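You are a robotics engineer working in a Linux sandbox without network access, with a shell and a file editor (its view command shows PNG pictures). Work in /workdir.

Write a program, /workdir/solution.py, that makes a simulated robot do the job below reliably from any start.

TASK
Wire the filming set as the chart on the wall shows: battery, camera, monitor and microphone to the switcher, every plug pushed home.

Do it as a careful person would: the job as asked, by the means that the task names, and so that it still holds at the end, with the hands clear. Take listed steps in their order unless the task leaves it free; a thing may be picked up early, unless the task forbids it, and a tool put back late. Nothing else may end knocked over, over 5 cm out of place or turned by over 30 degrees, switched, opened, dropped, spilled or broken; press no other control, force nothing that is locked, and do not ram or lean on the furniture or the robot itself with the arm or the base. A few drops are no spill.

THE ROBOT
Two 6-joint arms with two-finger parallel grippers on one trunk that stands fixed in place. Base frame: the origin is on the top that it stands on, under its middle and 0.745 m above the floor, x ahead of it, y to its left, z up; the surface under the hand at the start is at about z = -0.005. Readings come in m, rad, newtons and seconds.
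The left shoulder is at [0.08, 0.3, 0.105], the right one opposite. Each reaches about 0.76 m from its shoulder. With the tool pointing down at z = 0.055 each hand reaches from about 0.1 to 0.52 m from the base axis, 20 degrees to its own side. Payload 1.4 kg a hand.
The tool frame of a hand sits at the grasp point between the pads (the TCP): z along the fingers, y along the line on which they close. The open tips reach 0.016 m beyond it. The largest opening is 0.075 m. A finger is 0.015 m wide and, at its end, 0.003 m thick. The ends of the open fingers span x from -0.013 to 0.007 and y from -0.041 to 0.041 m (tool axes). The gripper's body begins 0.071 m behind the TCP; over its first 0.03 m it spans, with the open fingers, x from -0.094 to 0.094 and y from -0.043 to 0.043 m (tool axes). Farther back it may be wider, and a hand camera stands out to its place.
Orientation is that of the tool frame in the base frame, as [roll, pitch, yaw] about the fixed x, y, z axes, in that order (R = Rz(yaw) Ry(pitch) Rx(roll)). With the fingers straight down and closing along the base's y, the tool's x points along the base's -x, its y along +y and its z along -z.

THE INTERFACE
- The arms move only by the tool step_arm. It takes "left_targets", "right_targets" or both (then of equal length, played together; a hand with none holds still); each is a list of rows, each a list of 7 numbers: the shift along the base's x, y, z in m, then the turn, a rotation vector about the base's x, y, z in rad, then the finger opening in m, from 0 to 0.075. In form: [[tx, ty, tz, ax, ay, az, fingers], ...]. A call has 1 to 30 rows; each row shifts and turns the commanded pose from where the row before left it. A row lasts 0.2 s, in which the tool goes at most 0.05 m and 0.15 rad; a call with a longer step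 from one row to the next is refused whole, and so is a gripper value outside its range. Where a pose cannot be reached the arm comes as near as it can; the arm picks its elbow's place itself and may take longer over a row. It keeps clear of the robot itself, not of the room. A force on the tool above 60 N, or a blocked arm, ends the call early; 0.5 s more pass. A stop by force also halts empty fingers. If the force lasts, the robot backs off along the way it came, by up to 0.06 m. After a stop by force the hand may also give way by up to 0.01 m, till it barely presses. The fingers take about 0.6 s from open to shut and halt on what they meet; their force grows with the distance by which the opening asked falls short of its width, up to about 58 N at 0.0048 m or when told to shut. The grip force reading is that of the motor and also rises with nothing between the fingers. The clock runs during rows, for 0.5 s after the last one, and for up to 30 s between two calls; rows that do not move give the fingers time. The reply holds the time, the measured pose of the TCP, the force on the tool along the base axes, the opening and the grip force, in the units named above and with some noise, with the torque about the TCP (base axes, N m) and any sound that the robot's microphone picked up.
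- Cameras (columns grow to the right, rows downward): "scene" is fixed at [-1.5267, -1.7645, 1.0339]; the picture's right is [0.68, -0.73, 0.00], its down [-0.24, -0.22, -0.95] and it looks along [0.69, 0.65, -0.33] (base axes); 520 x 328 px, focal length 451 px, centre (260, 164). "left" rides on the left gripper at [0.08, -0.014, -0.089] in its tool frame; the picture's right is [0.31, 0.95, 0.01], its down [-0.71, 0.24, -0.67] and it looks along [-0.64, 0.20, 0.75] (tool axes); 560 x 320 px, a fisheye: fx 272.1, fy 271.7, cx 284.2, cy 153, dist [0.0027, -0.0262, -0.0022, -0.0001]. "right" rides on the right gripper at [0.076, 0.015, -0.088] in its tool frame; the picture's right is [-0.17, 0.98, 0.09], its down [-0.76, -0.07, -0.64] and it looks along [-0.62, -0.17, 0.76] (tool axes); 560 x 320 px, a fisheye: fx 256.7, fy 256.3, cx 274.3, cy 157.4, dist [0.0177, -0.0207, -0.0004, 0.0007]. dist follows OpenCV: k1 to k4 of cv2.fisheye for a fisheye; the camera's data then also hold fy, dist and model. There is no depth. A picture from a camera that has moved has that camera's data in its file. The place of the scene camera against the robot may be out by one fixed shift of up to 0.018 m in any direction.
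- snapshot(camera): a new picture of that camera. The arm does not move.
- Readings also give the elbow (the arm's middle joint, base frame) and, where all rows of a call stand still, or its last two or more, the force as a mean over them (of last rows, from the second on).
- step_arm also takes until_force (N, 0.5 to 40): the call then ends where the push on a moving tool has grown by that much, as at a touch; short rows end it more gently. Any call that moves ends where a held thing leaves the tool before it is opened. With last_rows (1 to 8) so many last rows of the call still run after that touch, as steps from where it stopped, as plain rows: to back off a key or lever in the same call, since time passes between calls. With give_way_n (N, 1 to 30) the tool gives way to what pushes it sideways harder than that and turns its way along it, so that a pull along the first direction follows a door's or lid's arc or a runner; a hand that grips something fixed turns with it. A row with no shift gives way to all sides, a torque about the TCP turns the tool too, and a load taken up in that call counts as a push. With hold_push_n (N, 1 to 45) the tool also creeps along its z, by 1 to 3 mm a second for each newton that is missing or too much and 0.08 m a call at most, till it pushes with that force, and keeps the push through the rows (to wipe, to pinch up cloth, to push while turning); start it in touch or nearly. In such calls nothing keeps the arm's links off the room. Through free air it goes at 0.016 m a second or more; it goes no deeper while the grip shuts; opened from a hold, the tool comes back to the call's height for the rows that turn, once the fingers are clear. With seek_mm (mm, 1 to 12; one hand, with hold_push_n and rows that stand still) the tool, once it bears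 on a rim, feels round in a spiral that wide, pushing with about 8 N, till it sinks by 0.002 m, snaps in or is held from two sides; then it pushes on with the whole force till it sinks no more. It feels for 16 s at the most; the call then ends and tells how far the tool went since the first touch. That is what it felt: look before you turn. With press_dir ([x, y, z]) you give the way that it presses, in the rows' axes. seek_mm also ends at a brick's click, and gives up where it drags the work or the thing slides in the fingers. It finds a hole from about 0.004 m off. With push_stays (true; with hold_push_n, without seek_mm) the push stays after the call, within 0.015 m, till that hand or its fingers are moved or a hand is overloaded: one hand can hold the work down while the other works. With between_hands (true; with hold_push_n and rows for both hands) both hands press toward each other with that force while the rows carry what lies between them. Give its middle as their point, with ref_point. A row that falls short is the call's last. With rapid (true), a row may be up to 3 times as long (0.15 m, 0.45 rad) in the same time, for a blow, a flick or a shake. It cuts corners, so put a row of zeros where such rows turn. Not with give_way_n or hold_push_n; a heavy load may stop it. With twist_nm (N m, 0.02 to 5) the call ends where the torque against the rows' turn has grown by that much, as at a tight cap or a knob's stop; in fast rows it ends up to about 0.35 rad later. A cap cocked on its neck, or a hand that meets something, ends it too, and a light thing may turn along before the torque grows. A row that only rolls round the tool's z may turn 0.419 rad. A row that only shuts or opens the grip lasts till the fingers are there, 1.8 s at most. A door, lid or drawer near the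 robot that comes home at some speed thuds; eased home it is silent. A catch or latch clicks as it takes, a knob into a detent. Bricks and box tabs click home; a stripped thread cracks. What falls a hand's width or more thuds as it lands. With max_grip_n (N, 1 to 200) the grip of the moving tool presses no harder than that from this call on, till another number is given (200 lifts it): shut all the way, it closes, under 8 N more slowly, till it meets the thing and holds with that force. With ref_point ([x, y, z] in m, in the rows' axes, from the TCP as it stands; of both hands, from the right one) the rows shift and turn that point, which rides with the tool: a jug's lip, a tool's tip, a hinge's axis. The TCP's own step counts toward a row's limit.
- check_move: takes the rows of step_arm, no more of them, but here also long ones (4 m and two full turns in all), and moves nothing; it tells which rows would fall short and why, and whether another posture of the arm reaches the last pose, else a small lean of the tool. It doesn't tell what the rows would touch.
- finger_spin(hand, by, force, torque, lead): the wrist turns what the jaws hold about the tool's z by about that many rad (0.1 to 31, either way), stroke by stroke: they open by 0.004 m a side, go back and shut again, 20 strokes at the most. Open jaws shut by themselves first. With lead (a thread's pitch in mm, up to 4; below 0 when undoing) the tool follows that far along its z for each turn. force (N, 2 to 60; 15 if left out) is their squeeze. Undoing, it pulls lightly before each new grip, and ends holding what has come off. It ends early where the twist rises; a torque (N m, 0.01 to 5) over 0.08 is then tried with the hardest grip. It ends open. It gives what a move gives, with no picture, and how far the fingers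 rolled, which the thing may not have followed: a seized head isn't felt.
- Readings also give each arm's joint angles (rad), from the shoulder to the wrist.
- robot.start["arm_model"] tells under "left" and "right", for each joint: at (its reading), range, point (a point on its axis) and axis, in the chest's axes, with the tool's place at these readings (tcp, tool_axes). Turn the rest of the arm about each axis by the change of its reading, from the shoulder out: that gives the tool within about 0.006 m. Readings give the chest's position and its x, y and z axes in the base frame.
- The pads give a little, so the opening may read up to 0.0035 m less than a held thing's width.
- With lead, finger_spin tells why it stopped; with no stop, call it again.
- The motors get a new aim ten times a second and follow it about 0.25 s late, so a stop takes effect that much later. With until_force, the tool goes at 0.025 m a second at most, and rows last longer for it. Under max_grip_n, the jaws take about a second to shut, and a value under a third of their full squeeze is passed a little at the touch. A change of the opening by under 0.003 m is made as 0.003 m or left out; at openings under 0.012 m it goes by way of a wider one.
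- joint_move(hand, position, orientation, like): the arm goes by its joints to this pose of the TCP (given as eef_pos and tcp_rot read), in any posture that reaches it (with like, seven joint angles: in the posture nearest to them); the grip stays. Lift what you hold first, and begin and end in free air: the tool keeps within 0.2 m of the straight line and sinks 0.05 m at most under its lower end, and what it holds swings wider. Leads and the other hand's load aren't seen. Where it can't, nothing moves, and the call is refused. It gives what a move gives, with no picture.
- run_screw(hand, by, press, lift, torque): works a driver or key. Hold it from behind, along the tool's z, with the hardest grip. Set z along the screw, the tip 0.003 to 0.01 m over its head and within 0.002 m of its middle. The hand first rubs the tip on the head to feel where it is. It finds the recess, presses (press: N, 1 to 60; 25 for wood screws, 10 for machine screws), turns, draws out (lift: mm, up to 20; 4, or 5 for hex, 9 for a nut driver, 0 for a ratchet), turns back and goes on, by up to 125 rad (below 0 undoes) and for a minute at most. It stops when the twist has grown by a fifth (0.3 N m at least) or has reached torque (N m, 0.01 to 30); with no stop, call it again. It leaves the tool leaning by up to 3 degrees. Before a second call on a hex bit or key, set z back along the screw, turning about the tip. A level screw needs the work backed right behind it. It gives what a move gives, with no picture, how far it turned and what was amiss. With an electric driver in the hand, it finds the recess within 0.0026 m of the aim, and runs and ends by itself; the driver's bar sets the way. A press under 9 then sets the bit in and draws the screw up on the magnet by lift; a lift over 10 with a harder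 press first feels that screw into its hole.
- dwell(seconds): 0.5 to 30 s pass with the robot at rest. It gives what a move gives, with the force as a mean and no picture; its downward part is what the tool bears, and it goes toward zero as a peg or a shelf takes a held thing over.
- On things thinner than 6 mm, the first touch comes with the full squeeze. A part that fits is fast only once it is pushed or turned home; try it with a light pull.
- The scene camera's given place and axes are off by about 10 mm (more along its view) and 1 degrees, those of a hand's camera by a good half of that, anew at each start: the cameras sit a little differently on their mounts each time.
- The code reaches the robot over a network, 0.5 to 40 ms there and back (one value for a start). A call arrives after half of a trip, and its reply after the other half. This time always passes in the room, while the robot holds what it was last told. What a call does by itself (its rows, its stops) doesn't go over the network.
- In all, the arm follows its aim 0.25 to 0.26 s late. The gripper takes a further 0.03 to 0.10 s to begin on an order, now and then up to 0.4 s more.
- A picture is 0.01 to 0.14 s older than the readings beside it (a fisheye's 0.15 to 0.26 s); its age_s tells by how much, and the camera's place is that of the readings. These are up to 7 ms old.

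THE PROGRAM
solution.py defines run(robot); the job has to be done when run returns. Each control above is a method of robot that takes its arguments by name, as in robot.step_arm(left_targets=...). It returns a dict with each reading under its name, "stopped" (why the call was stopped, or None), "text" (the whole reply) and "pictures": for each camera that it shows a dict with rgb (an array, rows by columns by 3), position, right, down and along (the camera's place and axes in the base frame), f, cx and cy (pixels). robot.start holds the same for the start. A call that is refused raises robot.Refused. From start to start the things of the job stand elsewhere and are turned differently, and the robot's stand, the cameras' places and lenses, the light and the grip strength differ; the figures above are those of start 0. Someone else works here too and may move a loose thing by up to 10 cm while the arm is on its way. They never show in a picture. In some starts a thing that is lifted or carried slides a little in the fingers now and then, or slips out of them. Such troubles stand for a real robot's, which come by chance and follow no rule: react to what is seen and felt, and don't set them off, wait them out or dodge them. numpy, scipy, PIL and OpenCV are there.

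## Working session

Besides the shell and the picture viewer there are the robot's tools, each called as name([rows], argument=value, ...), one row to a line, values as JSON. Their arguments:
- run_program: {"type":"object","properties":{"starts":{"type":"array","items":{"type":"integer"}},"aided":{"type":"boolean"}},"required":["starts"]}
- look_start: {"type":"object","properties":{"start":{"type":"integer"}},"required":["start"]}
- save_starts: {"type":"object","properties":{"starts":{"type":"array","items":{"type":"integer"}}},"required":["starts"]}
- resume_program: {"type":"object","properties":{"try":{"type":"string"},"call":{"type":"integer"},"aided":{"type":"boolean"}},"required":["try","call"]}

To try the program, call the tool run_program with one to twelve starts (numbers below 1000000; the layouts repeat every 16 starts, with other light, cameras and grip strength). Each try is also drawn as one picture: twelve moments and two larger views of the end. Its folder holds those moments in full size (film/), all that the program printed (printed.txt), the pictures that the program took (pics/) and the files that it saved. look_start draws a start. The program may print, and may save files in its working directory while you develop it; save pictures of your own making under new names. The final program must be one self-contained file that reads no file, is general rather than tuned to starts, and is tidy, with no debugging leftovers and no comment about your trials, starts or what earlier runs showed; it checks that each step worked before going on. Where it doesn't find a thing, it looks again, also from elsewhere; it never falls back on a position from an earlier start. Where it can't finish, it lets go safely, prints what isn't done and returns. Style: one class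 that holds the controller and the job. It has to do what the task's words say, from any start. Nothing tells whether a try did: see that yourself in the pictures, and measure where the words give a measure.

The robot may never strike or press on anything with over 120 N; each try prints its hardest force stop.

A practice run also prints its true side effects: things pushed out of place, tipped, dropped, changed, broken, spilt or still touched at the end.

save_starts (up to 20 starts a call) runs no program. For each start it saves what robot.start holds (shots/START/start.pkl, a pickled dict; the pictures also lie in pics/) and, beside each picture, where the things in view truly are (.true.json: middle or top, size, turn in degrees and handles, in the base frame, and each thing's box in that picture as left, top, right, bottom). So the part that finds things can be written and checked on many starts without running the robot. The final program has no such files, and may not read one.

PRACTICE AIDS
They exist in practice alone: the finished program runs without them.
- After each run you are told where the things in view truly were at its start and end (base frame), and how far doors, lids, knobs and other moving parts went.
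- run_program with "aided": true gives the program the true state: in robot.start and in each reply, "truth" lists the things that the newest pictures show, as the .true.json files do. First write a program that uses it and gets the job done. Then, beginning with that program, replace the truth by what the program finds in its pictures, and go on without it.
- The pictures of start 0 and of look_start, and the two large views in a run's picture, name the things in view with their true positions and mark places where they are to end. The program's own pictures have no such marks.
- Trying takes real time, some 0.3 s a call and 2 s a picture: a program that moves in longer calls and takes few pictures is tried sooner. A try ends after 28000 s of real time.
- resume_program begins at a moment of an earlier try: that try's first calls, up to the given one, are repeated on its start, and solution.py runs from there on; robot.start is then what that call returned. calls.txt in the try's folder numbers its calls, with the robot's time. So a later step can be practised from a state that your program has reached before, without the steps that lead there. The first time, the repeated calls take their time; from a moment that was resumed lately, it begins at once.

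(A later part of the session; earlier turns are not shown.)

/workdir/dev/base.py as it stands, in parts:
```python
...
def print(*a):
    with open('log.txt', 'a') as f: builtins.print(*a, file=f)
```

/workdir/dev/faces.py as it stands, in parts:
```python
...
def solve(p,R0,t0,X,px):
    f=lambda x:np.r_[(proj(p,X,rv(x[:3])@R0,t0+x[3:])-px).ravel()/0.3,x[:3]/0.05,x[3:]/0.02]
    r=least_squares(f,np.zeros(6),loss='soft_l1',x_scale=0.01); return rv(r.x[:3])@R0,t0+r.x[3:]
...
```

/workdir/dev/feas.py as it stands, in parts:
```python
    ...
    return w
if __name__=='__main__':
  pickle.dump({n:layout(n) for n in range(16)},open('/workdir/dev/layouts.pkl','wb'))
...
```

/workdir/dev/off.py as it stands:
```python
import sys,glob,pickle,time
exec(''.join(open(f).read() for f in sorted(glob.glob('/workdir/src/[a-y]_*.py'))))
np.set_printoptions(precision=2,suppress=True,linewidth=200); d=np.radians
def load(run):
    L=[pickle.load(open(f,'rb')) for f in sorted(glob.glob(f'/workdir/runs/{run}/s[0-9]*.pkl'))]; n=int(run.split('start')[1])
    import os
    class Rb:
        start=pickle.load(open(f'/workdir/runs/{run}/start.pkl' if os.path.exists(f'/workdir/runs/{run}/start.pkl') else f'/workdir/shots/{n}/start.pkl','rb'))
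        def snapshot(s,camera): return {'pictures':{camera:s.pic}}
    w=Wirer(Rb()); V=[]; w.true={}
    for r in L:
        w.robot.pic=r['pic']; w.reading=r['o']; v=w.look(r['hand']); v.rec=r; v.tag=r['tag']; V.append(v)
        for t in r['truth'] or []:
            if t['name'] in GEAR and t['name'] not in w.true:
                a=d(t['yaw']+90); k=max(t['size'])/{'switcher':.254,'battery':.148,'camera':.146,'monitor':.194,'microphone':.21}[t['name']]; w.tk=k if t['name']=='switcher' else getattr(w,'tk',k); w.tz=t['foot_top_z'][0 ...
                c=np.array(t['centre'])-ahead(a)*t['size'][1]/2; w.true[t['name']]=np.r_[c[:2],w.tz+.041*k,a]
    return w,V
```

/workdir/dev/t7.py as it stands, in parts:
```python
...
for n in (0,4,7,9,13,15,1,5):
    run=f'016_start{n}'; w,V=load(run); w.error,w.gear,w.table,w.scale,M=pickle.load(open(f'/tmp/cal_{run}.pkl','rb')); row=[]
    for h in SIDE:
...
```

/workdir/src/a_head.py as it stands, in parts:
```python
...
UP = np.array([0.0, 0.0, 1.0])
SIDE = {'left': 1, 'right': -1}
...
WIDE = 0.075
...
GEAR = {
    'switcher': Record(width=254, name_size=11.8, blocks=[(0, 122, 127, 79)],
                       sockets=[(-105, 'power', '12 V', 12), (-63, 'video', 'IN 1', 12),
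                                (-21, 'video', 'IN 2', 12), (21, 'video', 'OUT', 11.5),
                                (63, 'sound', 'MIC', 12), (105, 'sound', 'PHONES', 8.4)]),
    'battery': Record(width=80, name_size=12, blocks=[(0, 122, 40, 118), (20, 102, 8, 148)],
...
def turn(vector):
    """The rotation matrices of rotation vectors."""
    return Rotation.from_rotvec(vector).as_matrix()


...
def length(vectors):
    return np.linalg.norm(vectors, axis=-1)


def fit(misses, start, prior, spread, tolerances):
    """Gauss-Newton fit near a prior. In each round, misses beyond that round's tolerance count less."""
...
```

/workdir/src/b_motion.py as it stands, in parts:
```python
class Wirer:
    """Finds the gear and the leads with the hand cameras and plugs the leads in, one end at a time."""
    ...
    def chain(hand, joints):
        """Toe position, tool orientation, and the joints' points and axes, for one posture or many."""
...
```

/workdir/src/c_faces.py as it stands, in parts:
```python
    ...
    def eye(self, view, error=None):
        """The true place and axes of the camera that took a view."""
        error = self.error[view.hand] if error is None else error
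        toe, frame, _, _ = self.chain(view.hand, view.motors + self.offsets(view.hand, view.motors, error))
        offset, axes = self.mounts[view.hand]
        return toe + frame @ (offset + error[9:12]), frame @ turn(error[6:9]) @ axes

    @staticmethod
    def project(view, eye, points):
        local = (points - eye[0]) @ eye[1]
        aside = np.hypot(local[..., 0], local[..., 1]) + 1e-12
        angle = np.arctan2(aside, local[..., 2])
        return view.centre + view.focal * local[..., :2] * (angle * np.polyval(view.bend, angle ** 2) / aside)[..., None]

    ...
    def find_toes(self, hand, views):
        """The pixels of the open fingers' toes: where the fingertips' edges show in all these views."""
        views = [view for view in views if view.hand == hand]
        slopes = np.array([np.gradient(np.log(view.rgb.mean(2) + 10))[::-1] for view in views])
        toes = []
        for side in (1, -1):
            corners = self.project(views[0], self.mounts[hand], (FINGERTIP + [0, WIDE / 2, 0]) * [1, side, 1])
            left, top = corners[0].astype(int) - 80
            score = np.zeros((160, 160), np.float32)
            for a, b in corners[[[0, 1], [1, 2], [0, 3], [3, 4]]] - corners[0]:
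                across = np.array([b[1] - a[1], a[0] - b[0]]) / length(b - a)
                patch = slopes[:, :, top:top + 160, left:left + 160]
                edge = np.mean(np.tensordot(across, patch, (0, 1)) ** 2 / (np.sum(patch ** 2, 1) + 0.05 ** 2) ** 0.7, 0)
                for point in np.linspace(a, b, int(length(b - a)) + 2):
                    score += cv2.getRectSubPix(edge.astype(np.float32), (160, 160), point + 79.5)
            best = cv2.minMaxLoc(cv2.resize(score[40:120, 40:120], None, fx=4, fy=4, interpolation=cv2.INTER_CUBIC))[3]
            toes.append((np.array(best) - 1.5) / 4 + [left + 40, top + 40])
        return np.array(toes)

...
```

View /workdir/view/a.png

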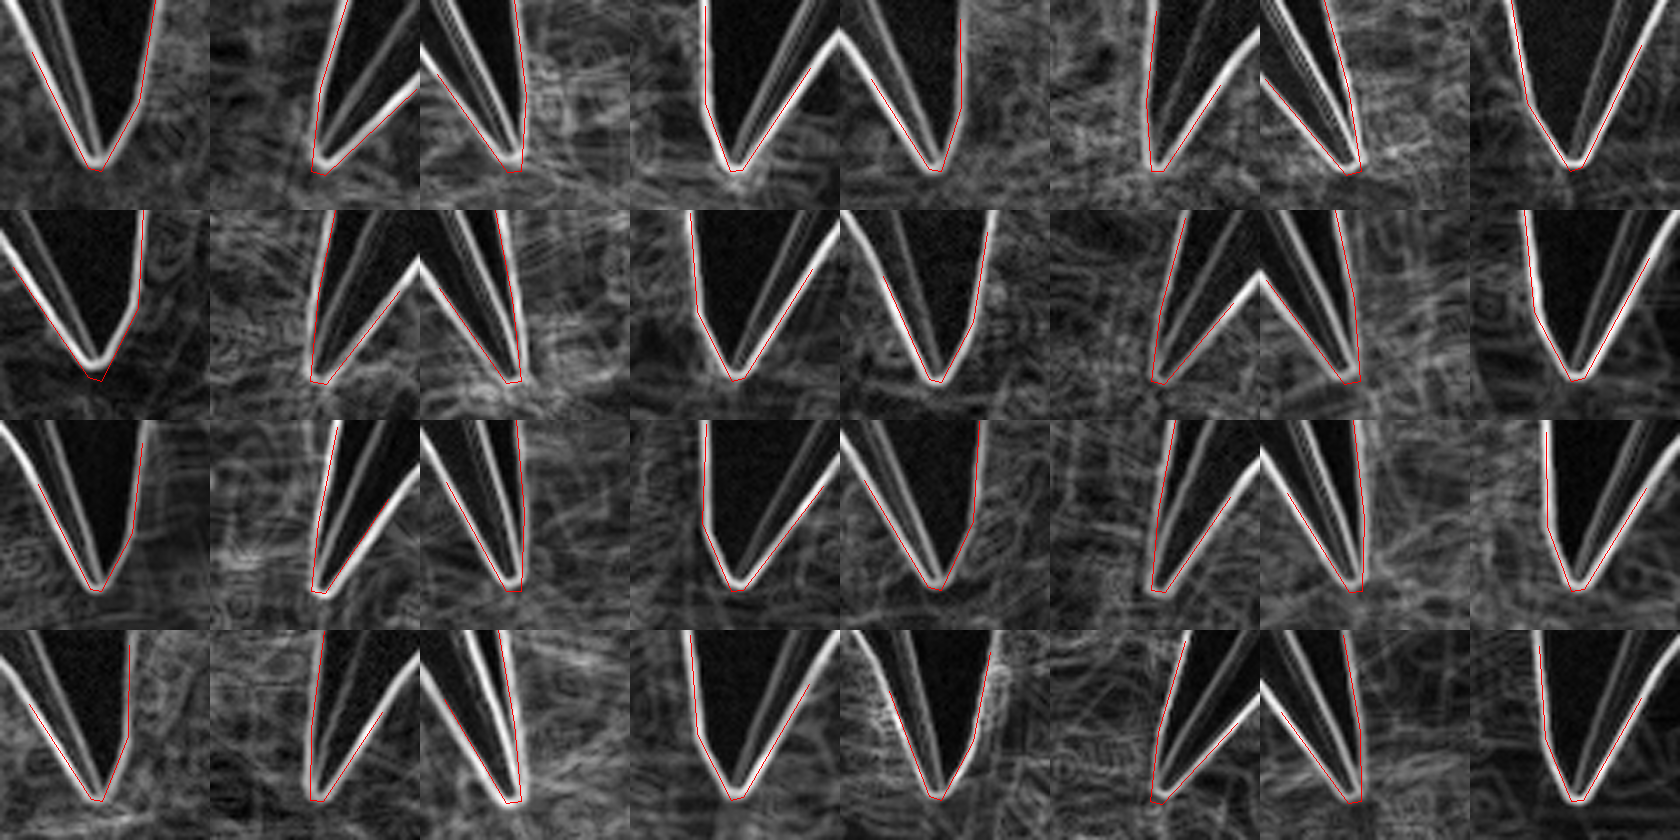

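```bash
cd /workdir && python3 - <<'E'
s=open('src/c_faces.py').read()
s=s.replace('''        offset, axes = self.mounts[view.hand]
        return toe + frame @ (offset + error[9:12]), frame @ turn(error[6:9]) @ axes
''','''        offset, axes = self.eye_on_hand(view.hand, error)
        return toe + frame @ offset, frame @ axes

    def eye_on_hand(self, hand, error=None):
        error = self.error[hand] if error is None else error
        return self.mounts[hand][0] + error[9:12], turn(error[6:9]) @ self.mounts[hand][1]
''').replace("self.project(views[0], self.mounts[hand],","self.project(views[0], self.eye_on_hand(hand),")
open('src/c_faces.py','w').write(s)
E
cd dev; cat > t8.py <<'E'
from off import *
import os
if not os.path.exists('/tmp/D.pkl'):
    D=[]
    for n in (0,4,7,9,13,15,1,5,14):
        run=f'016_start{n}'; w,V=load(run); w.error,w.gear,w.table,w.scale,M=pickle.load(open(f'/tmp/cal_{run}.pkl','rb'))
        for h in SIDE:
            idx=[i for i,v in enumerate(V) if v.hand==h]; v=V[idx[0]]
            rows=[(j,list(GEAR).index(nm),int(np.argmin(length(w.drawings[nm].marks[:,:2]-m[:2]))),*m[:4]) for j,i in enumerate(idx) for nm,ms in M[i].items() for m in ms]
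            D.append(dict(n=n,h=h,cam=Record(focal=v.focal,centre=v.centre,bend=v.bend),q=np.array([V[i].motors for i in idx]),rows=np.array(rows),toes=w.find_toes(h,V),mount=w.mounts[h],true=np.array([w.true[g] for g in GEAR]),tz=w.tz,tk=w.tk,e=w.error[h]))
    pickle.dump(D,open('/tmp/D.pkl','wb'))
D=pickle.load(open('/tmp/D.pkl','rb'))
OFF=np.zeros((5,18,3)); TO=np.zeros(3)
def model(o,x,OFF=OFF,TO=TO,parts=False):
    h=o['h'];q=o['q']; _,fr,P,A=Wirer.chain(h,q); lev=np.sum(np.cross(P[:,5:]+.05*fr[:,None,:,2]-P,-UP)*A,-1)
    qq=q+x[:6]+lev*np.r_[0,x[12],x[15],x[13],x[14],0]+x[22:28]*(q-[0,.4,1.6,.8,0,0])+x[28:34]*np.sign(np.diff(q,axis=0,prepend=q[:1]))
    toe,fr,_,_=Wirer.chain(h,qq); B=turn(x[16:19]); toe=(toe-P[0,0])@B.T+P[0,0]+x[19:22]; fr=B@fr
    off,ax=o['mount'][0]+x[9:12],turn(x[6:9])@o['mount'][1]; r=o['rows']; j,g,m=r[:,:3].T.astype(int)
    pl=(o['true']+x[34:54].reshape(5,4))[g]; f=np.stack([np.cos(pl[:,3]),np.sin(pl[:,3]),0*j],1); rt=np.cross(f,UP); of=OFF[g,m]
    X=np.c_[pl[:,:2],0*j+o['tz']+.041*o['tk']]+o['tk']*1e-3*((r[:,3:4]+of[:,:1])*rt-(r[:,4:5]+of[:,1:2])*UP+of[:,2:]*f)
    loc=np.einsum('ni,nij->nj',X-toe[j],fr[j]); e=Wirer.project(o['cam'],(off,ax),loc)-r[:,5:7]
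    t=Wirer.project(o['cam'],(off,ax),(TO+[0,WIDE/2,0])*[[1,1,1],[1,-1,1]])-o['toes']
    return np.r_[e.ravel()/.7,t.ravel()/1.0]
def spread(mode):
    z=1e-7; return np.r_[[.03]*6,[.008]*3,[.005]*3,[.05,.1,.1,.05] if 'g' in mode else [z]*4,[.01 if 'r' in mode else z]*2,z,[.004 if 't' in mode else z]*3,[.02 if 's' in mode else z]*6,[.005 if 'b' in mode else z]*6,[.0006,.0006,z,.006]*5]
def joint(mode,its=3):
    S=np.zeros(273); sp=spread(mode); X=[np.r_[o['e'],np.zeros(39)]*(sp>1e-6) for o in D]; ss=np.r_[[1.5]*270,[.003]*3]
    for it in range(its):
        H=np.eye(273);g=S/ss;allr=[]
        for i,o in enumerate(D):
            f=lambda x,S=S: model(o,x,S[:270].reshape(5,18,3),S[270:])
            X[i]=x=fit(f,X[i],0,sp,(20,3,2) if it==0 else (2,2)); r=f(x); allr.append(r[:-4]*.7); W=1/np.sqrt(1+(r/2)**2)
            Jx=np.array([f(x+s)-r for s in np.diag(sp)*1e-3]).T*1e3*W[:,None]; Js=np.zeros((len(r),273)); k=(o['rows'][:,1]*18+o['rows'][:,2]).astype(int).repeat(2)
            for a in range(3):
                s=np.zeros(273); s[a:270:3]=1.5e-3; Js[np.arange(len(k)),k*3+a]=((f(x,S+s)-r)*1e3*W)[:-4]
                s=np.zeros(273); s[270+a]=3e-6; Js[:,270+a]=(f(x,S+s)-r)*1e3*W
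            C=Js.T@Jx; H+=Js.T@Js-C@np.linalg.solve(Jx.T@Jx+np.eye(54),C.T); g=g+Js.T@(r*W)
        if it<its-1: S=S-ss*np.linalg.solve(H,g)
    r=np.concatenate(allr); print(repr(mode),'med %.3f p90 %.2f'%(np.median(abs(r)),np.percentile(abs(r),90)),'toe',S[270:]*1e3,'toe res',np.std([model(o,x,S[:270].reshape(5,18,3),S[270:])[-4:] for o,x in zip(D,X)]))
    return S,np.array(X)
if __name__=='__main__':
  for mode in sys.argv[1:]:
    S,X=joint(mode)
    for nm,sl,sc in(('dq',slice(0,6),57.3),('mrot',slice(6,9),57.3),('mt',slice(9,12),1e3),('sag',slice(12,16),100),('brot',slice(16,18),57.3),('bt',slice(19,22),1e3),('slope',slice(22,28),100),('back',slice(28,34),57.3)):
        if X[:,sl].std()*sc>.01: print('  ',nm,X[:,sl].mean(0)*sc,X[:,sl].std(0)*sc)
  w,_=load('016_start0')
  for g,o in zip(GEAR,S[:270].reshape(5,18,3)): m=w.drawings[g].marks; print(g); print(np.c_[m[:,:2],o[:len(m)]].T)
E
export OMP_NUM_THREADS=1 OPENBLAS_NUM_THREADS=1; python3 t8.py g grt gs gb grtsb
```

```text
'g' med 0.423 p90 1.42 toe [-2.91  0.79 -1.86] toe res 7.011262086495174
   dq [ 0.24 -0.24 -2.35  1.18  0.22 -0.09] [0.87 1.58 2.42 2.55 1.48 1.61]
   mrot [ 0.11 -0.03 -0.21] [0.47 0.33 0.34]
   mt [-1.15  1.41 -1.62] [4.88 4.8  4.02]
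   sag [  4.05 -14.44  -5.65  10.94] [ 3.5   6.41 12.19  7.1 ]
'grt' med 0.230 p90 0.68 toe [-1.82 -0.14 -2.92] toe res 5.8504802375887985
   dq [ 0.03 -0.02 -0.08  0.16  0.26 -0.22] [0.57 0.52 0.68 2.17 1.43 1.73]
   mrot [ 0.06 -0.05 -0.09] [0.32 0.31 0.28]
   mt [-1.61  1.24 -0.04] [4.27 4.29 4.43]
   sag [ 3.47 -5.44 12.74  4.52] [1.2  4.63 6.63 2.96]
   brot [ 0.17 -0.72] [0.23 0.32]
   bt [ 2.51  1.87 -0.33] [9.46 2.3  2.31]
'gs' med 0.306 p90 0.95 toe [-3.47  0.78 -1.29] toe res 5.819964806453777
   dq [ 0.22  0.29 -2.32  2.08  0.2  -0.15] [0.68 0.87 1.82 1.74 1.49 1.66]
   mrot [ 0.08  0.22 -0.13] [0.3  0.27 0.25]
   mt [-2.09  1.42 -1.12] [4.25 4.58 4.47]
   sag [  3.62 -14.5   -7.47   3.95] [5.23 6.35 7.31 5.23]
   slope [-0.09  0.48  0.92 -0.72 -0.41 -0.27] [1.43 1.96 0.75 1.28 0.48 0.85]
'gb' med 0.335 p90 1.09 toe [-4.65  1.66  1.23] toe res 6.831091665345338
   dq [ 0.08 -0.01 -2.    1.23  0.19 -0.18] [0.89 1.63 2.07 2.52 1.43 1.55]
   mrot [-0.02  0.09 -0.26] [0.33 0.4  0.36]
   mt [-1.58  1.68 -2.  ] [4.33 4.21 3.99]
   sag [  4.28 -15.38   0.12   7.77] [ 3.45  7.67 12.96  6.47]
   back [-0.11 -0.05  0.05 -0.02 -0.    0.01] [0.17 0.14 0.11 0.07 0.06 0.11]
'grtsb' med 0.156 p90 0.45 toe [-3.12  0.9   0.82] toe res 5.767029786014763
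   dq [ 0.08  0.95 -0.95  0.65  0.24 -0.29] [0.57 0.75 0.72 1.85 1.4  1.68]
   mrot [ 0.05 -0.07 -0.06] [0.32 0.38 0.21]
   mt [-0.84  1.35  0.86] [4.29 4.44 4.49]
   sag [ 0.75 -6.19 -3.93  4.65] [2.92 5.61 3.62 3.25]
   brot [ 0.08 -0.77] [0.25 0.32]
   bt [ 1.32 -0.42 -0.14] [8.81 2.23 1.75]
   slope [ 0.06  0.82  0.68  0.07 -0.95  0.27] [0.29 0.52 0.55 0.68 0.37 0.4 ]
   back [-0.05 -0.04 -0.01  0.01 -0.03 -0.03] [0.05 0.05 0.06 0.05 0.03 0.05]
switcher
[[-105.    -63.    -21.     21.     63.    105.    -21.96   -7.21    6.55   23.27 -105.    -63.    -21.     21.     63.     93.1   105.23  117.13]
 [   0.      0.      0.      0.      0.      0.     25.3    25.3    25.3    25.3   -15.8   -15.8   -15.8   -15.8   -15.8   -15.8   -15.8   -15.8 ]
 [   0.95    0.51   -0.01   -0.53   -1.09   -1.56   -0.18   -0.18   -0.48   -0.41    0.42   -0.35   -0.37   -0.72   -1.     -0.83   -1.86   -2.67]
 [   0.45    0.45    0.49    0.5     0.47    0.53   -0.14   -0.25   -0.17   -0.14    0.4     0.43    0.31    0.32    0.19    0.48    0.53    0.55]
 [  -0.42   -0.36   -0.2    -0.09    0.04    0.26   -0.28   -0.26   -0.18   -0.12   -0.29   -0.2    -0.02    0.09    0.22    0.27    0.66    0.55]]
battery
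[[  0.   -16.     4.    20.     0.  ]
 [  0.    25.3   25.3   25.3  -15.8 ]
 [ -0.47  -0.4   -0.86  -1.01  -0.97]
 [ -0.08  -0.54  -0.53  -0.35  -0.04]
 [  0.04  -0.02  -0.04   0.09   0.28]]
camera
[[  0.   -17.08   0.    17.08  -7.95   9.17]
 [  0.    25.3   25.3   25.3  -15.8  -15.8 ]
 [ -0.47  -0.81  -0.64  -0.54  -0.43  -0.87]
 [  0.31  -0.27  -0.46  -0.21   0.2    0.21]
 [ -0.57  -0.63  -0.67  -0.7   -0.37  -0.38]]
monitor
[[  0.   -13.86   4.83  18.69  -7.95   9.17]
 [  0.    25.3   25.3   25.3  -15.8  -15.8 ]
 [ -0.48  -0.57  -0.54  -0.63  -0.3   -0.74]
 [  0.24  -0.48  -0.36  -0.31   0.21   0.23]
 [ -0.17  -0.16  -0.15  -0.19   0.08   0.09]]
microphone
[[  0.   -28.02 -15.63  -1.62  12.66  26.67  -6.93  10.4 ]
 [  0.    25.3   25.3   25.3   25.3   25.3  -15.8  -15.8 ]
 [ -0.51  -0.24  -0.38  -0.48  -0.84  -0.89  -0.34  -1.16]
 [  0.01  -0.8   -0.57  -0.59  -0.61  -0.66   0.01  -0.  ]
 [ -0.35  -0.2   -0.34  -0.34  -0.23  -0.21  -0.15  -0.15]]
```

```bash
cd /workdir; ls; ls src dev runs; wc src/*; cat src/a_head.py
```

```text
dev
pics
runs
shots
solution.py
src
start0
view
dev:
base.py
e1.py
e10.py
e11.py
e12.py
e2.py
e3.py
e4.py
e5.py
e6.py
e7.py
e8.py
e9.py
faces.py
feas.py
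geo.py
lay.py
layouts.pkl
m_003.pkl
m_004_start12.pkl
m_004_start6.pkl
mont.py
off.py
phys.py
show.py
t1.py
t2.py
t3.py
t4.py
t5.py
t6.py
t7.py
t8.py
wrap0.py

runs:
002_start8
003_start8
004_start12
004_start6
005_start6
006_start6
007_start6
008_start6
009_start6
010_start6
011_start6
012_start6
013_start12
013_start2
013_start3
014_start6
015_start6
016_start0
016_start1
016_start13
016_start14
016_start15
016_start4
016_start5
016_start7
016_start9

src:
a_head.py
b_motion.py
c_faces.py
   89   649  4543 src/a_head.py
  217  1443 11821 src/b_motion.py
  246  1796 15107 src/c_faces.py
  552  3888 31471 total
"""Wire the filming set: battery, camera, monitor and microphone to the switcher."""
from types import SimpleNamespace as Record

import cv2
import numpy as np
from scipy.spatial.transform import Rotation

UP = np.array([0.0, 0.0, 1.0])
SIDE = {'left': 1, 'right': -1}
OTHER = {'left': 'right', 'right': 'left'}

# The arms. A hand's position is that of its toe: the rear corner of the fingertips.
AXES = np.array([[0, 0, 1], [0, 1, 0], [0, 1, 0], [0, 1, 0], [-1, 0, 0], [0, 0, 1]], float)
TOE = np.array([0.0075, 0.0, 0.016])
LINKS = np.array([[0.02, 0, 0], [0, 0, 0.264], [-0.06, 0, 0.245], [0, 0, 0.0741], [0, 0, 0],
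                  TOE + [0.0442, 0, 0.1662]])
LOWEST = np.array([-2.583, -1.536, 0.035, -1.536, -1.536, -2.059])
HIGHEST = np.array([2.583, 2.059, 3.054, 1.536, 1.536, 2.059])
STIFFNESS = np.array([170.0, 260.0, 260.0, 14.0, 14.0, 6.0])
# An arm's errors: six joint zeros, the camera's turn and shift on its mount, and three sags.
USUAL_ERROR = np.r_[np.zeros(12), 0.03, 0.0, 0.0]
ERROR_SPREAD = np.r_[[0.03] * 6, [0.008] * 3, [0.004] * 3, 0.03, 0.1, 0.1]
PLACE_SPREAD = 0.1
WIDE = 0.075
# A fingertip's corners, from the toe: the toe, its outside, up the back, the front corner, up the front.
FINGERTIP = np.array([[0, 0, 0], [0, 2, 0], [0, 5.5, -22], [-13, 0, 0], [-22, 0, -12]]) / 1000
# Balls that cover a finger and the rest of the hand: x, y, z in the tool frame, radius (mm).
FINGER_BALLS = np.array([[5, 1.5, 13.5, 2.5], [-5, 1.5, 13.5, 2.5], [3, 3, -2, 4], [-17, 3, -2, 4],
                         [1, 6, -20, 6], [-29, 6, -20, 6], [-41, 8, -34, 8], [-4, 12, -50, 12],
                         [-30, 12, -46, 12], [-53, 11, -48, 11], [-68, 11, -59, 11]]) / 1000
HAND_BALLS = np.array([[-5, 35, -76, 16], [-5, -35, -76, 16], [-66, 35, -76, 16], [-66, -35, -76, 16],
                       [-36, 35, -76, 16], [-36, -35, -76, 16], [-76, 0, -98, 20], [-44, 0, -110, 34],
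                       [25, 0, -105, 16], [55, 0, -102, 16]]) / 1000

# The gear, in mm at nominal size. Blocks: from and to behind the face, half width, height.
SOCKET_HEIGHT = 0.041
GEAR = {
    'switcher': Record(width=254, name_size=11.8, blocks=[(0, 122, 127, 79)],
                       sockets=[(-105, 'power', '12 V', 12), (-63, 'video', 'IN 1', 12),
                                (-21, 'video', 'IN 2', 12), (21, 'video', 'OUT', 11.5),
                                (63, 'sound', 'MIC', 12), (105, 'sound', 'PHONES', 8.4)]),
    'battery': Record(width=80, name_size=12, blocks=[(0, 122, 40, 118), (20, 102, 8, 148)],
                      sockets=[(0, 'power', '12 V', 12)]),
    'camera': Record(width=94, name_size=11.6, blocks=[(0, 122, 47, 68), (0, 20, 20, 129), (20, 110, 42, 146)],
                     sockets=[(0, 'video', 'VIDEO', 11)]),
    'monitor': Record(width=100, name_size=11.6, blocks=[(0, 122, 50, 68), (35, 95, 78, 194)],
                      sockets=[(0, 'video', 'VIDEO', 11)]),
    'microphone': Record(width=80, name_size=9.7, blocks=[(0, 122, 40, 68), (20, 110, 20, 210)],
                         sockets=[(0, 'sound', 'SOUND', 9.6)]),
}
LETTER_WIDTH = dict.fromkeys('ABCDHNRU', 0.722) | dict.fromkeys('EPSVY', 0.667) | {
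    'I': 0.278, 'M': 0.833, 'O': 0.778, 'T': 0.611, 'W': 0.944, '1': 0.556, '2': 0.556, ' ': 0.278}
DOTS = 8  # per mm, in the drawings of the faces


def turn(vector):
    """The rotation matrices of rotation vectors."""
    return Rotation.from_rotvec(vector).as_matrix()


def turn_between(first, second):
    """The rotation vectors, in the base frame, that take one orientation to another."""
    return Rotation.from_matrix(second @ np.swapaxes(first, -1, -2)).as_rotvec()


def ahead(yaw):
    return np.array([np.cos(yaw), np.sin(yaw), 0.0])


def attitude(yaw, tilt, roll=0.0):
    """The orientation of a hand that heads along yaw with its fingers leaning forward by tilt."""
    return turn(UP * yaw) @ turn([roll, 0, 0]) @ turn([0, -tilt, 0]) @ np.diag([-1.0, 1.0, -1.0])


def length(vectors):
    return np.linalg.norm(vectors, axis=-1)


def fit(misses, start, prior, spread, tolerances):
    """Gauss-Newton fit near a prior. In each round, misses beyond that round's tolerance count less."""
    x = np.array(start, float)
    for tolerance in tolerances:
        miss = misses(x)
        slopes = np.array([misses(x + step) - miss for step in np.diag(spread) * 1e-3]) * 1e3
        weighted = slopes / (1 + (miss / tolerance) ** 2)
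        x -= spread * np.linalg.solve(weighted @ slopes.T + np.eye(len(x)), weighted @ miss + (x - prior) / spread)
    return x
```

```bash
cd /workdir; cat src/b_motion.py
```

```text
class Wirer:
    """Finds the gear and the leads with the hand cameras and plugs the leads in, one end at a time."""

    def __init__(self, robot):
        self.robot = robot
        self.reading = robot.start
        self.sounds = []
        self.error = {hand: np.zeros(15) for hand in SIDE}
        self.grip = {hand: min(0.075, robot.start[hand + '_opening']) for hand in SIDE}
        self.aim = {hand: self.motors(hand) for hand in SIDE}
        self.table, self.scale = -0.005, 1.0
        self.gear = {}
        self.seated = {}
        self.mounts = {hand: self.mount(hand) for hand in SIDE}
        self.drawings = {name: self.draw_face(name) for name in GEAR}

    # ---------------------------------------------------------------- kinematics

    @staticmethod
    def chain(hand, joints):
        """Toe position, tool orientation, and the joints' points and axes, for one posture or many."""
        point = np.array([0.06, 0.3 * SIDE[hand], 0.105]) + np.zeros(joints.shape[:-1] + (1,))
        frame, points, axes = np.eye(3), [], []
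        for i in range(6):
            frame = frame @ turn(joints[..., i, None] * AXES[i])
            points.append(point)
            axes.append(frame @ AXES[i])
            point = point + frame @ LINKS[i]
        return point, frame, np.stack(points, -2), np.stack(axes, -2)

    @staticmethod
    def posture(hand, toe, frame):
        """The joint angles for one pose or many; NaN where a pose is too far away."""
        wrist = toe - frame @ LINKS[5] - [0.06, 0.3 * SIDE[hand], 0.105]
        q1 = np.arctan2(wrist[..., 1], wrist[..., 0])
        local = turn(-q1[..., None] * UP) @ frame
        pitch = np.arctan2(local[..., 0, 2], local[..., 2, 2]) % (2 * np.pi)
        out = length(wrist[..., :2]) - LINKS[0, 0] - LINKS[3, 2] * np.sin(pitch)
        high = wrist[..., 2] - LINKS[3, 2] * np.cos(pitch)
        upper, fore = length(LINKS[1]), length(LINKS[2])
        cosine = (out ** 2 + high ** 2 - upper ** 2 - fore ** 2) / (2 * upper * fore)
        bend = np.arccos(np.where(np.abs(cosine) <= 1, cosine, np.nan))
        q2 = np.arctan2(out, high) - np.arctan2(fore * np.sin(bend), upper + fore * np.cos(bend))
        q3 = bend - np.arctan2(LINKS[2, 0], LINKS[2, 2])
        return np.stack([q1, q2, q3, pitch - q2 - q3, np.arcsin(np.clip(local[..., 1, 2], -1, 1)),
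                         np.arctan2(local[..., 1, 0], local[..., 1, 1])], -1)

    def offsets(self, hand, joints, error=None):
        """By how much the joints truly differ from the motors' readings: zero errors and sag."""
        error = self.error[hand] if error is None else error
        _, frame, points, axes = self.chain(hand, joints)
        weight = points[..., 5:, :] + 0.05 * frame[..., None, :, 2]
        lever = np.sum(np.cross(weight - points, -UP) * axes, -1)
        return error[:6] + lever * np.r_[0, error[12], error[12], error[13], error[14], 0]

    def motors(self, hand):
        frame = Rotation.from_euler('xyz', self.reading[hand + '_tcp_rot']).as_matrix()
        return self.posture(hand, self.reading[hand + '_eef_pos'] + frame @ TOE, frame)

    def joints(self, hand):
        motors = self.motors(hand)
        return motors + self.offsets(hand, motors)

    def pose(self, hand):
        return self.chain(hand, self.joints(hand))[:2]

    def leeway(self, hand, joints):
        """How far (rad) postures stay from the joints' ends and from a stretched elbow."""
        motors = joints - self.error[hand][:6]
        room = np.minimum(np.minimum(motors - LOWEST, HIGHEST - motors).min(-1), motors[..., 2] - 0.45)
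        return np.nan_to_num(room, nan=-1.0)

    # ---------------------------------------------------------------- keeping clear

    def balls(self, hand, joints, opening):
        """Centres and radii of balls that cover the hand and the forearm."""
        toe, frame, points, axes = self.chain(hand, joints)
        finger = FINGER_BALLS + [0, opening / 2, 0, 0]
        own = np.vstack([finger, finger * [1, -1, 1, 1], HAND_BALLS, [0.088, -0.017 * SIDE[hand], -0.099, 0.016]])
        elbow, wrist, knuckle = points[..., 2, :], points[..., 3, :], points[..., 4, :]
        arm = [knuckle, knuckle + 0.05 * axes[..., 4, :]] + [wrist + t * (elbow - wrist) for t in np.linspace(0, 1, 5)]
        centres = toe[..., None, :] + (own[:, :3] - TOE) @ np.swapaxes(frame, -1, -2)
        return np.concatenate([centres, np.stack(arm, -2)], -2), np.r_[own[:, 3], [0.04] * 2, [0.05] * 5]

    def blocks(self, names):
        """Upright boxes round pieces of gear: middle, half sizes and yaw."""
        boxes = []
        for name in names:
            place = self.gear[name]
            for front, back, half, top in np.array(GEAR[name].blocks) * self.scale / 1000:
                middle = np.r_[place[:2], self.table + top / 2] + ahead(place[3]) * (front + back) / 2
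                boxes.append([*middle, (back - front) / 2, half, top / 2, place[3]])
        return boxes

    def obstacles(self, but=None):
        boxes = [[0, 0, 0.04, 0.045, 0.045, 0.06, 0], [-0.01, 0, 0.3, 0.025, 0.025, 0.3, 0]]
        for side in SIDE.values():
            boxes += [[0.06, 0.3 * side, 0, 0.038, 0.1, 0.02, 0], [0.068, 0.3 * side, 0.07, 0.044, 0.042, 0.08, 0]]
        for name, label in self.seated:
            yaw = self.gear[name][3]
            boxes.append([*(self.socket(name, label) - 0.02 * ahead(yaw)), 0.02, 0.01, 0.007, yaw])
        return np.array(boxes + self.blocks(name for name in self.gear if name != but))

    @staticmethod
    def distances(points, boxes):
        """The distances from points to boxes; the last axis runs over the boxes."""
        d = points[..., None, :] - boxes[:, :3]
        cos, sin = np.cos(boxes[:, 6]), np.sin(boxes[:, 6])
        out = np.abs(np.stack([d[..., 0] * cos + d[..., 1] * sin, d[..., 1] * cos - d[..., 0] * sin, d[..., 2]], -1))
        out -= boxes[:, 3:6]
        return length(np.maximum(out, 0)) + np.minimum(out.max(-1), 0)

    def clearance(self, hand, joints, opening, but=None, other_arm=True):
        """The gap between the arm in these postures and the gear, the seated plugs and the robot."""
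        centres, radii = self.balls(hand, joints, opening)
        gap = (self.distances(centres, self.obstacles(but)).min(-1) - radii).min(-1)
        if other_arm:
            others, sizes = self.balls(OTHER[hand], self.joints(OTHER[hand]), self.grip[OTHER[hand]])
            gap = np.minimum(gap, (length(centres[..., None, :] - others) - sizes - radii[:, None]).min((-1, -2)) - 0.02)
        return gap

    # ---------------------------------------------------------------- moving

    def drive(self, hand, path, still=0, **options):
        """Send the motors through these angles, from where they were last told to be."""
        toes, frames, _, _ = self.chain(hand, np.vstack([self.aim[hand], *path]))
        tcps = toes - frames @ TOE
        steps = [[*(tcps[i + 1] - tcps[i]), *turn_between(frames[i], frames[i + 1])] for i in range(len(path))]
        rows = [[*map(float, step), float(self.grip[hand])] for step in steps + [[0] * 6] * still]
        for first in range(0, len(rows), 30):
            self.reading = self.robot.step_arm(**{hand + '_targets': rows[first:first + 30]}, **options)
            self.sounds.append(str(self.reading.get('heard', '')))
            if self.reading['stopped']:
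                self.aim[hand] = self.motors(hand)
                return False
        if len(path):
            self.aim[hand] = path[-1]
        return True

    def follow(self, hand, path, still=0, **options):
        """Move through free air along true joint angles."""
        self.aim[hand] = self.motors(hand)
        motors = path - self.offsets(hand, path - self.error[hand][:6])
        return self.drive(hand, np.clip(motors, LOWEST + 0.01, HIGHEST - 0.01), still, **options)

    def straight(self, hand, start, goal, step):
        """The postures on the toe's straight line between two postures, without the first."""
        (toe, end), (frame, last), _, _ = self.chain(hand, np.array([start, goal]))
        spin = turn_between(frame, last)
        count = int(max(length(end - toe) / step, length(spin) / 0.12)) + 1
        share = np.arange(1, count + 1)[:, None] / count
        return self.posture(hand, toe + share * (end - toe), turn(share * spin) @ frame)

    def swing(self, hand, start, goal, step):
        """The postures between two postures as the joints turn evenly, without the first."""
        toes, frames, _, _ = self.chain(hand, np.linspace(start, goal, 11))
        count = int(10 * max(length(np.diff(toes, axis=0)).max() / step,
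                             length(turn_between(frames[:-1], frames[1:])).max() / 0.12)) + 1
        return np.linspace(start, goal, count + 1)[1:]

    def route(self, hand, goal, step, tether=None):
        """A clear path to a posture. A tether (point, radius) keeps the toe within a cord's reach."""
        start, opening = self.joints(hand), max(self.grip[hand], self.reading[hand + '_opening'])
        ends = np.array([start, goal])
        toes = self.chain(hand, ends)[0]
        end_gaps = self.clearance(hand, ends, opening)
        end_room = min(0.03, self.leeway(hand, ends).min() - 0.005)

        def clear(path):
            if self.leeway(hand, path).min() < end_room or np.abs(np.diff(path, axis=0)).max(initial=0) > 0.5:
                return False
            way = self.chain(hand, path)[0]
            spans = length(way[:, None] - toes)
            if tether and length(way - tether[0]).max() > max(tether[1], length(toes - tether[0]).max() + 0.005):
                return False
            centres, radii = self.balls(hand, path, opening)
            low = np.minimum(self.table + 0.05, toes[:, 2].min() - 0.01)
            wanted = np.minimum(0.02, (end_gaps - 0.003 + 0.1 * spans).min(1))
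            return (centres[..., 2] - radii).min() > low and np.all(self.clearance(hand, path, opening) > wanted)

        for leg in (self.straight, self.swing):
            if clear(path := leg(hand, start, goal, step)):
                return path
        random = np.random.default_rng(0)
        for attempt in range(400):
            spread = 0.1 + attempt / 600
            stops = [start + (goal - start) * share + random.normal([0, -spread, 0, 0, 0, 0], spread)
                     for share in ([0.5], [0.1, 0.9])[attempt % 2]]
            path = np.vstack([self.swing(hand, a, b, step) for a, b in zip([start] + stops, stops + [goal])])
            if clear(path):
                return path
        return None

    def travel(self, hand, toe, frame, step=0.04, tether=None, still=1):
        """Go to a pose round whatever is in the way. Tells whether the hand got there."""
        goal = self.posture(hand, np.asarray(toe, float), frame)
        path = self.route(hand, goal, step, tether) if self.leeway(hand, goal) > 0 else None
        return path is not None and self.follow(hand, path, still)

    def shift(self, hand, toe, frame, step=0.02, still=0, **options):
        """Go straight to a pose nearby, as far as the arm reaches. Tells whether the hand got there."""
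        goal = self.posture(hand, np.asarray(toe, float), frame)
        if np.isnan(goal).any():
            return False
        path = self.straight(hand, self.joints(hand), goal, step)
        return not np.isnan(path).any() and self.follow(hand, path, still, **options)

    def fingers(self, hand, opening):
        self.grip[hand] = opening
        self.drive(hand, [], still=2)
        return self.reading[hand + '_opening']

    def socket(self, name, label):
        place = self.gear[name]
        across = next(socket[0] for socket in GEAR[name].sockets if socket[2] == label)
        return place[:3] + ahead(place[3] - np.pi / 2) * across * self.scale / 1000
```

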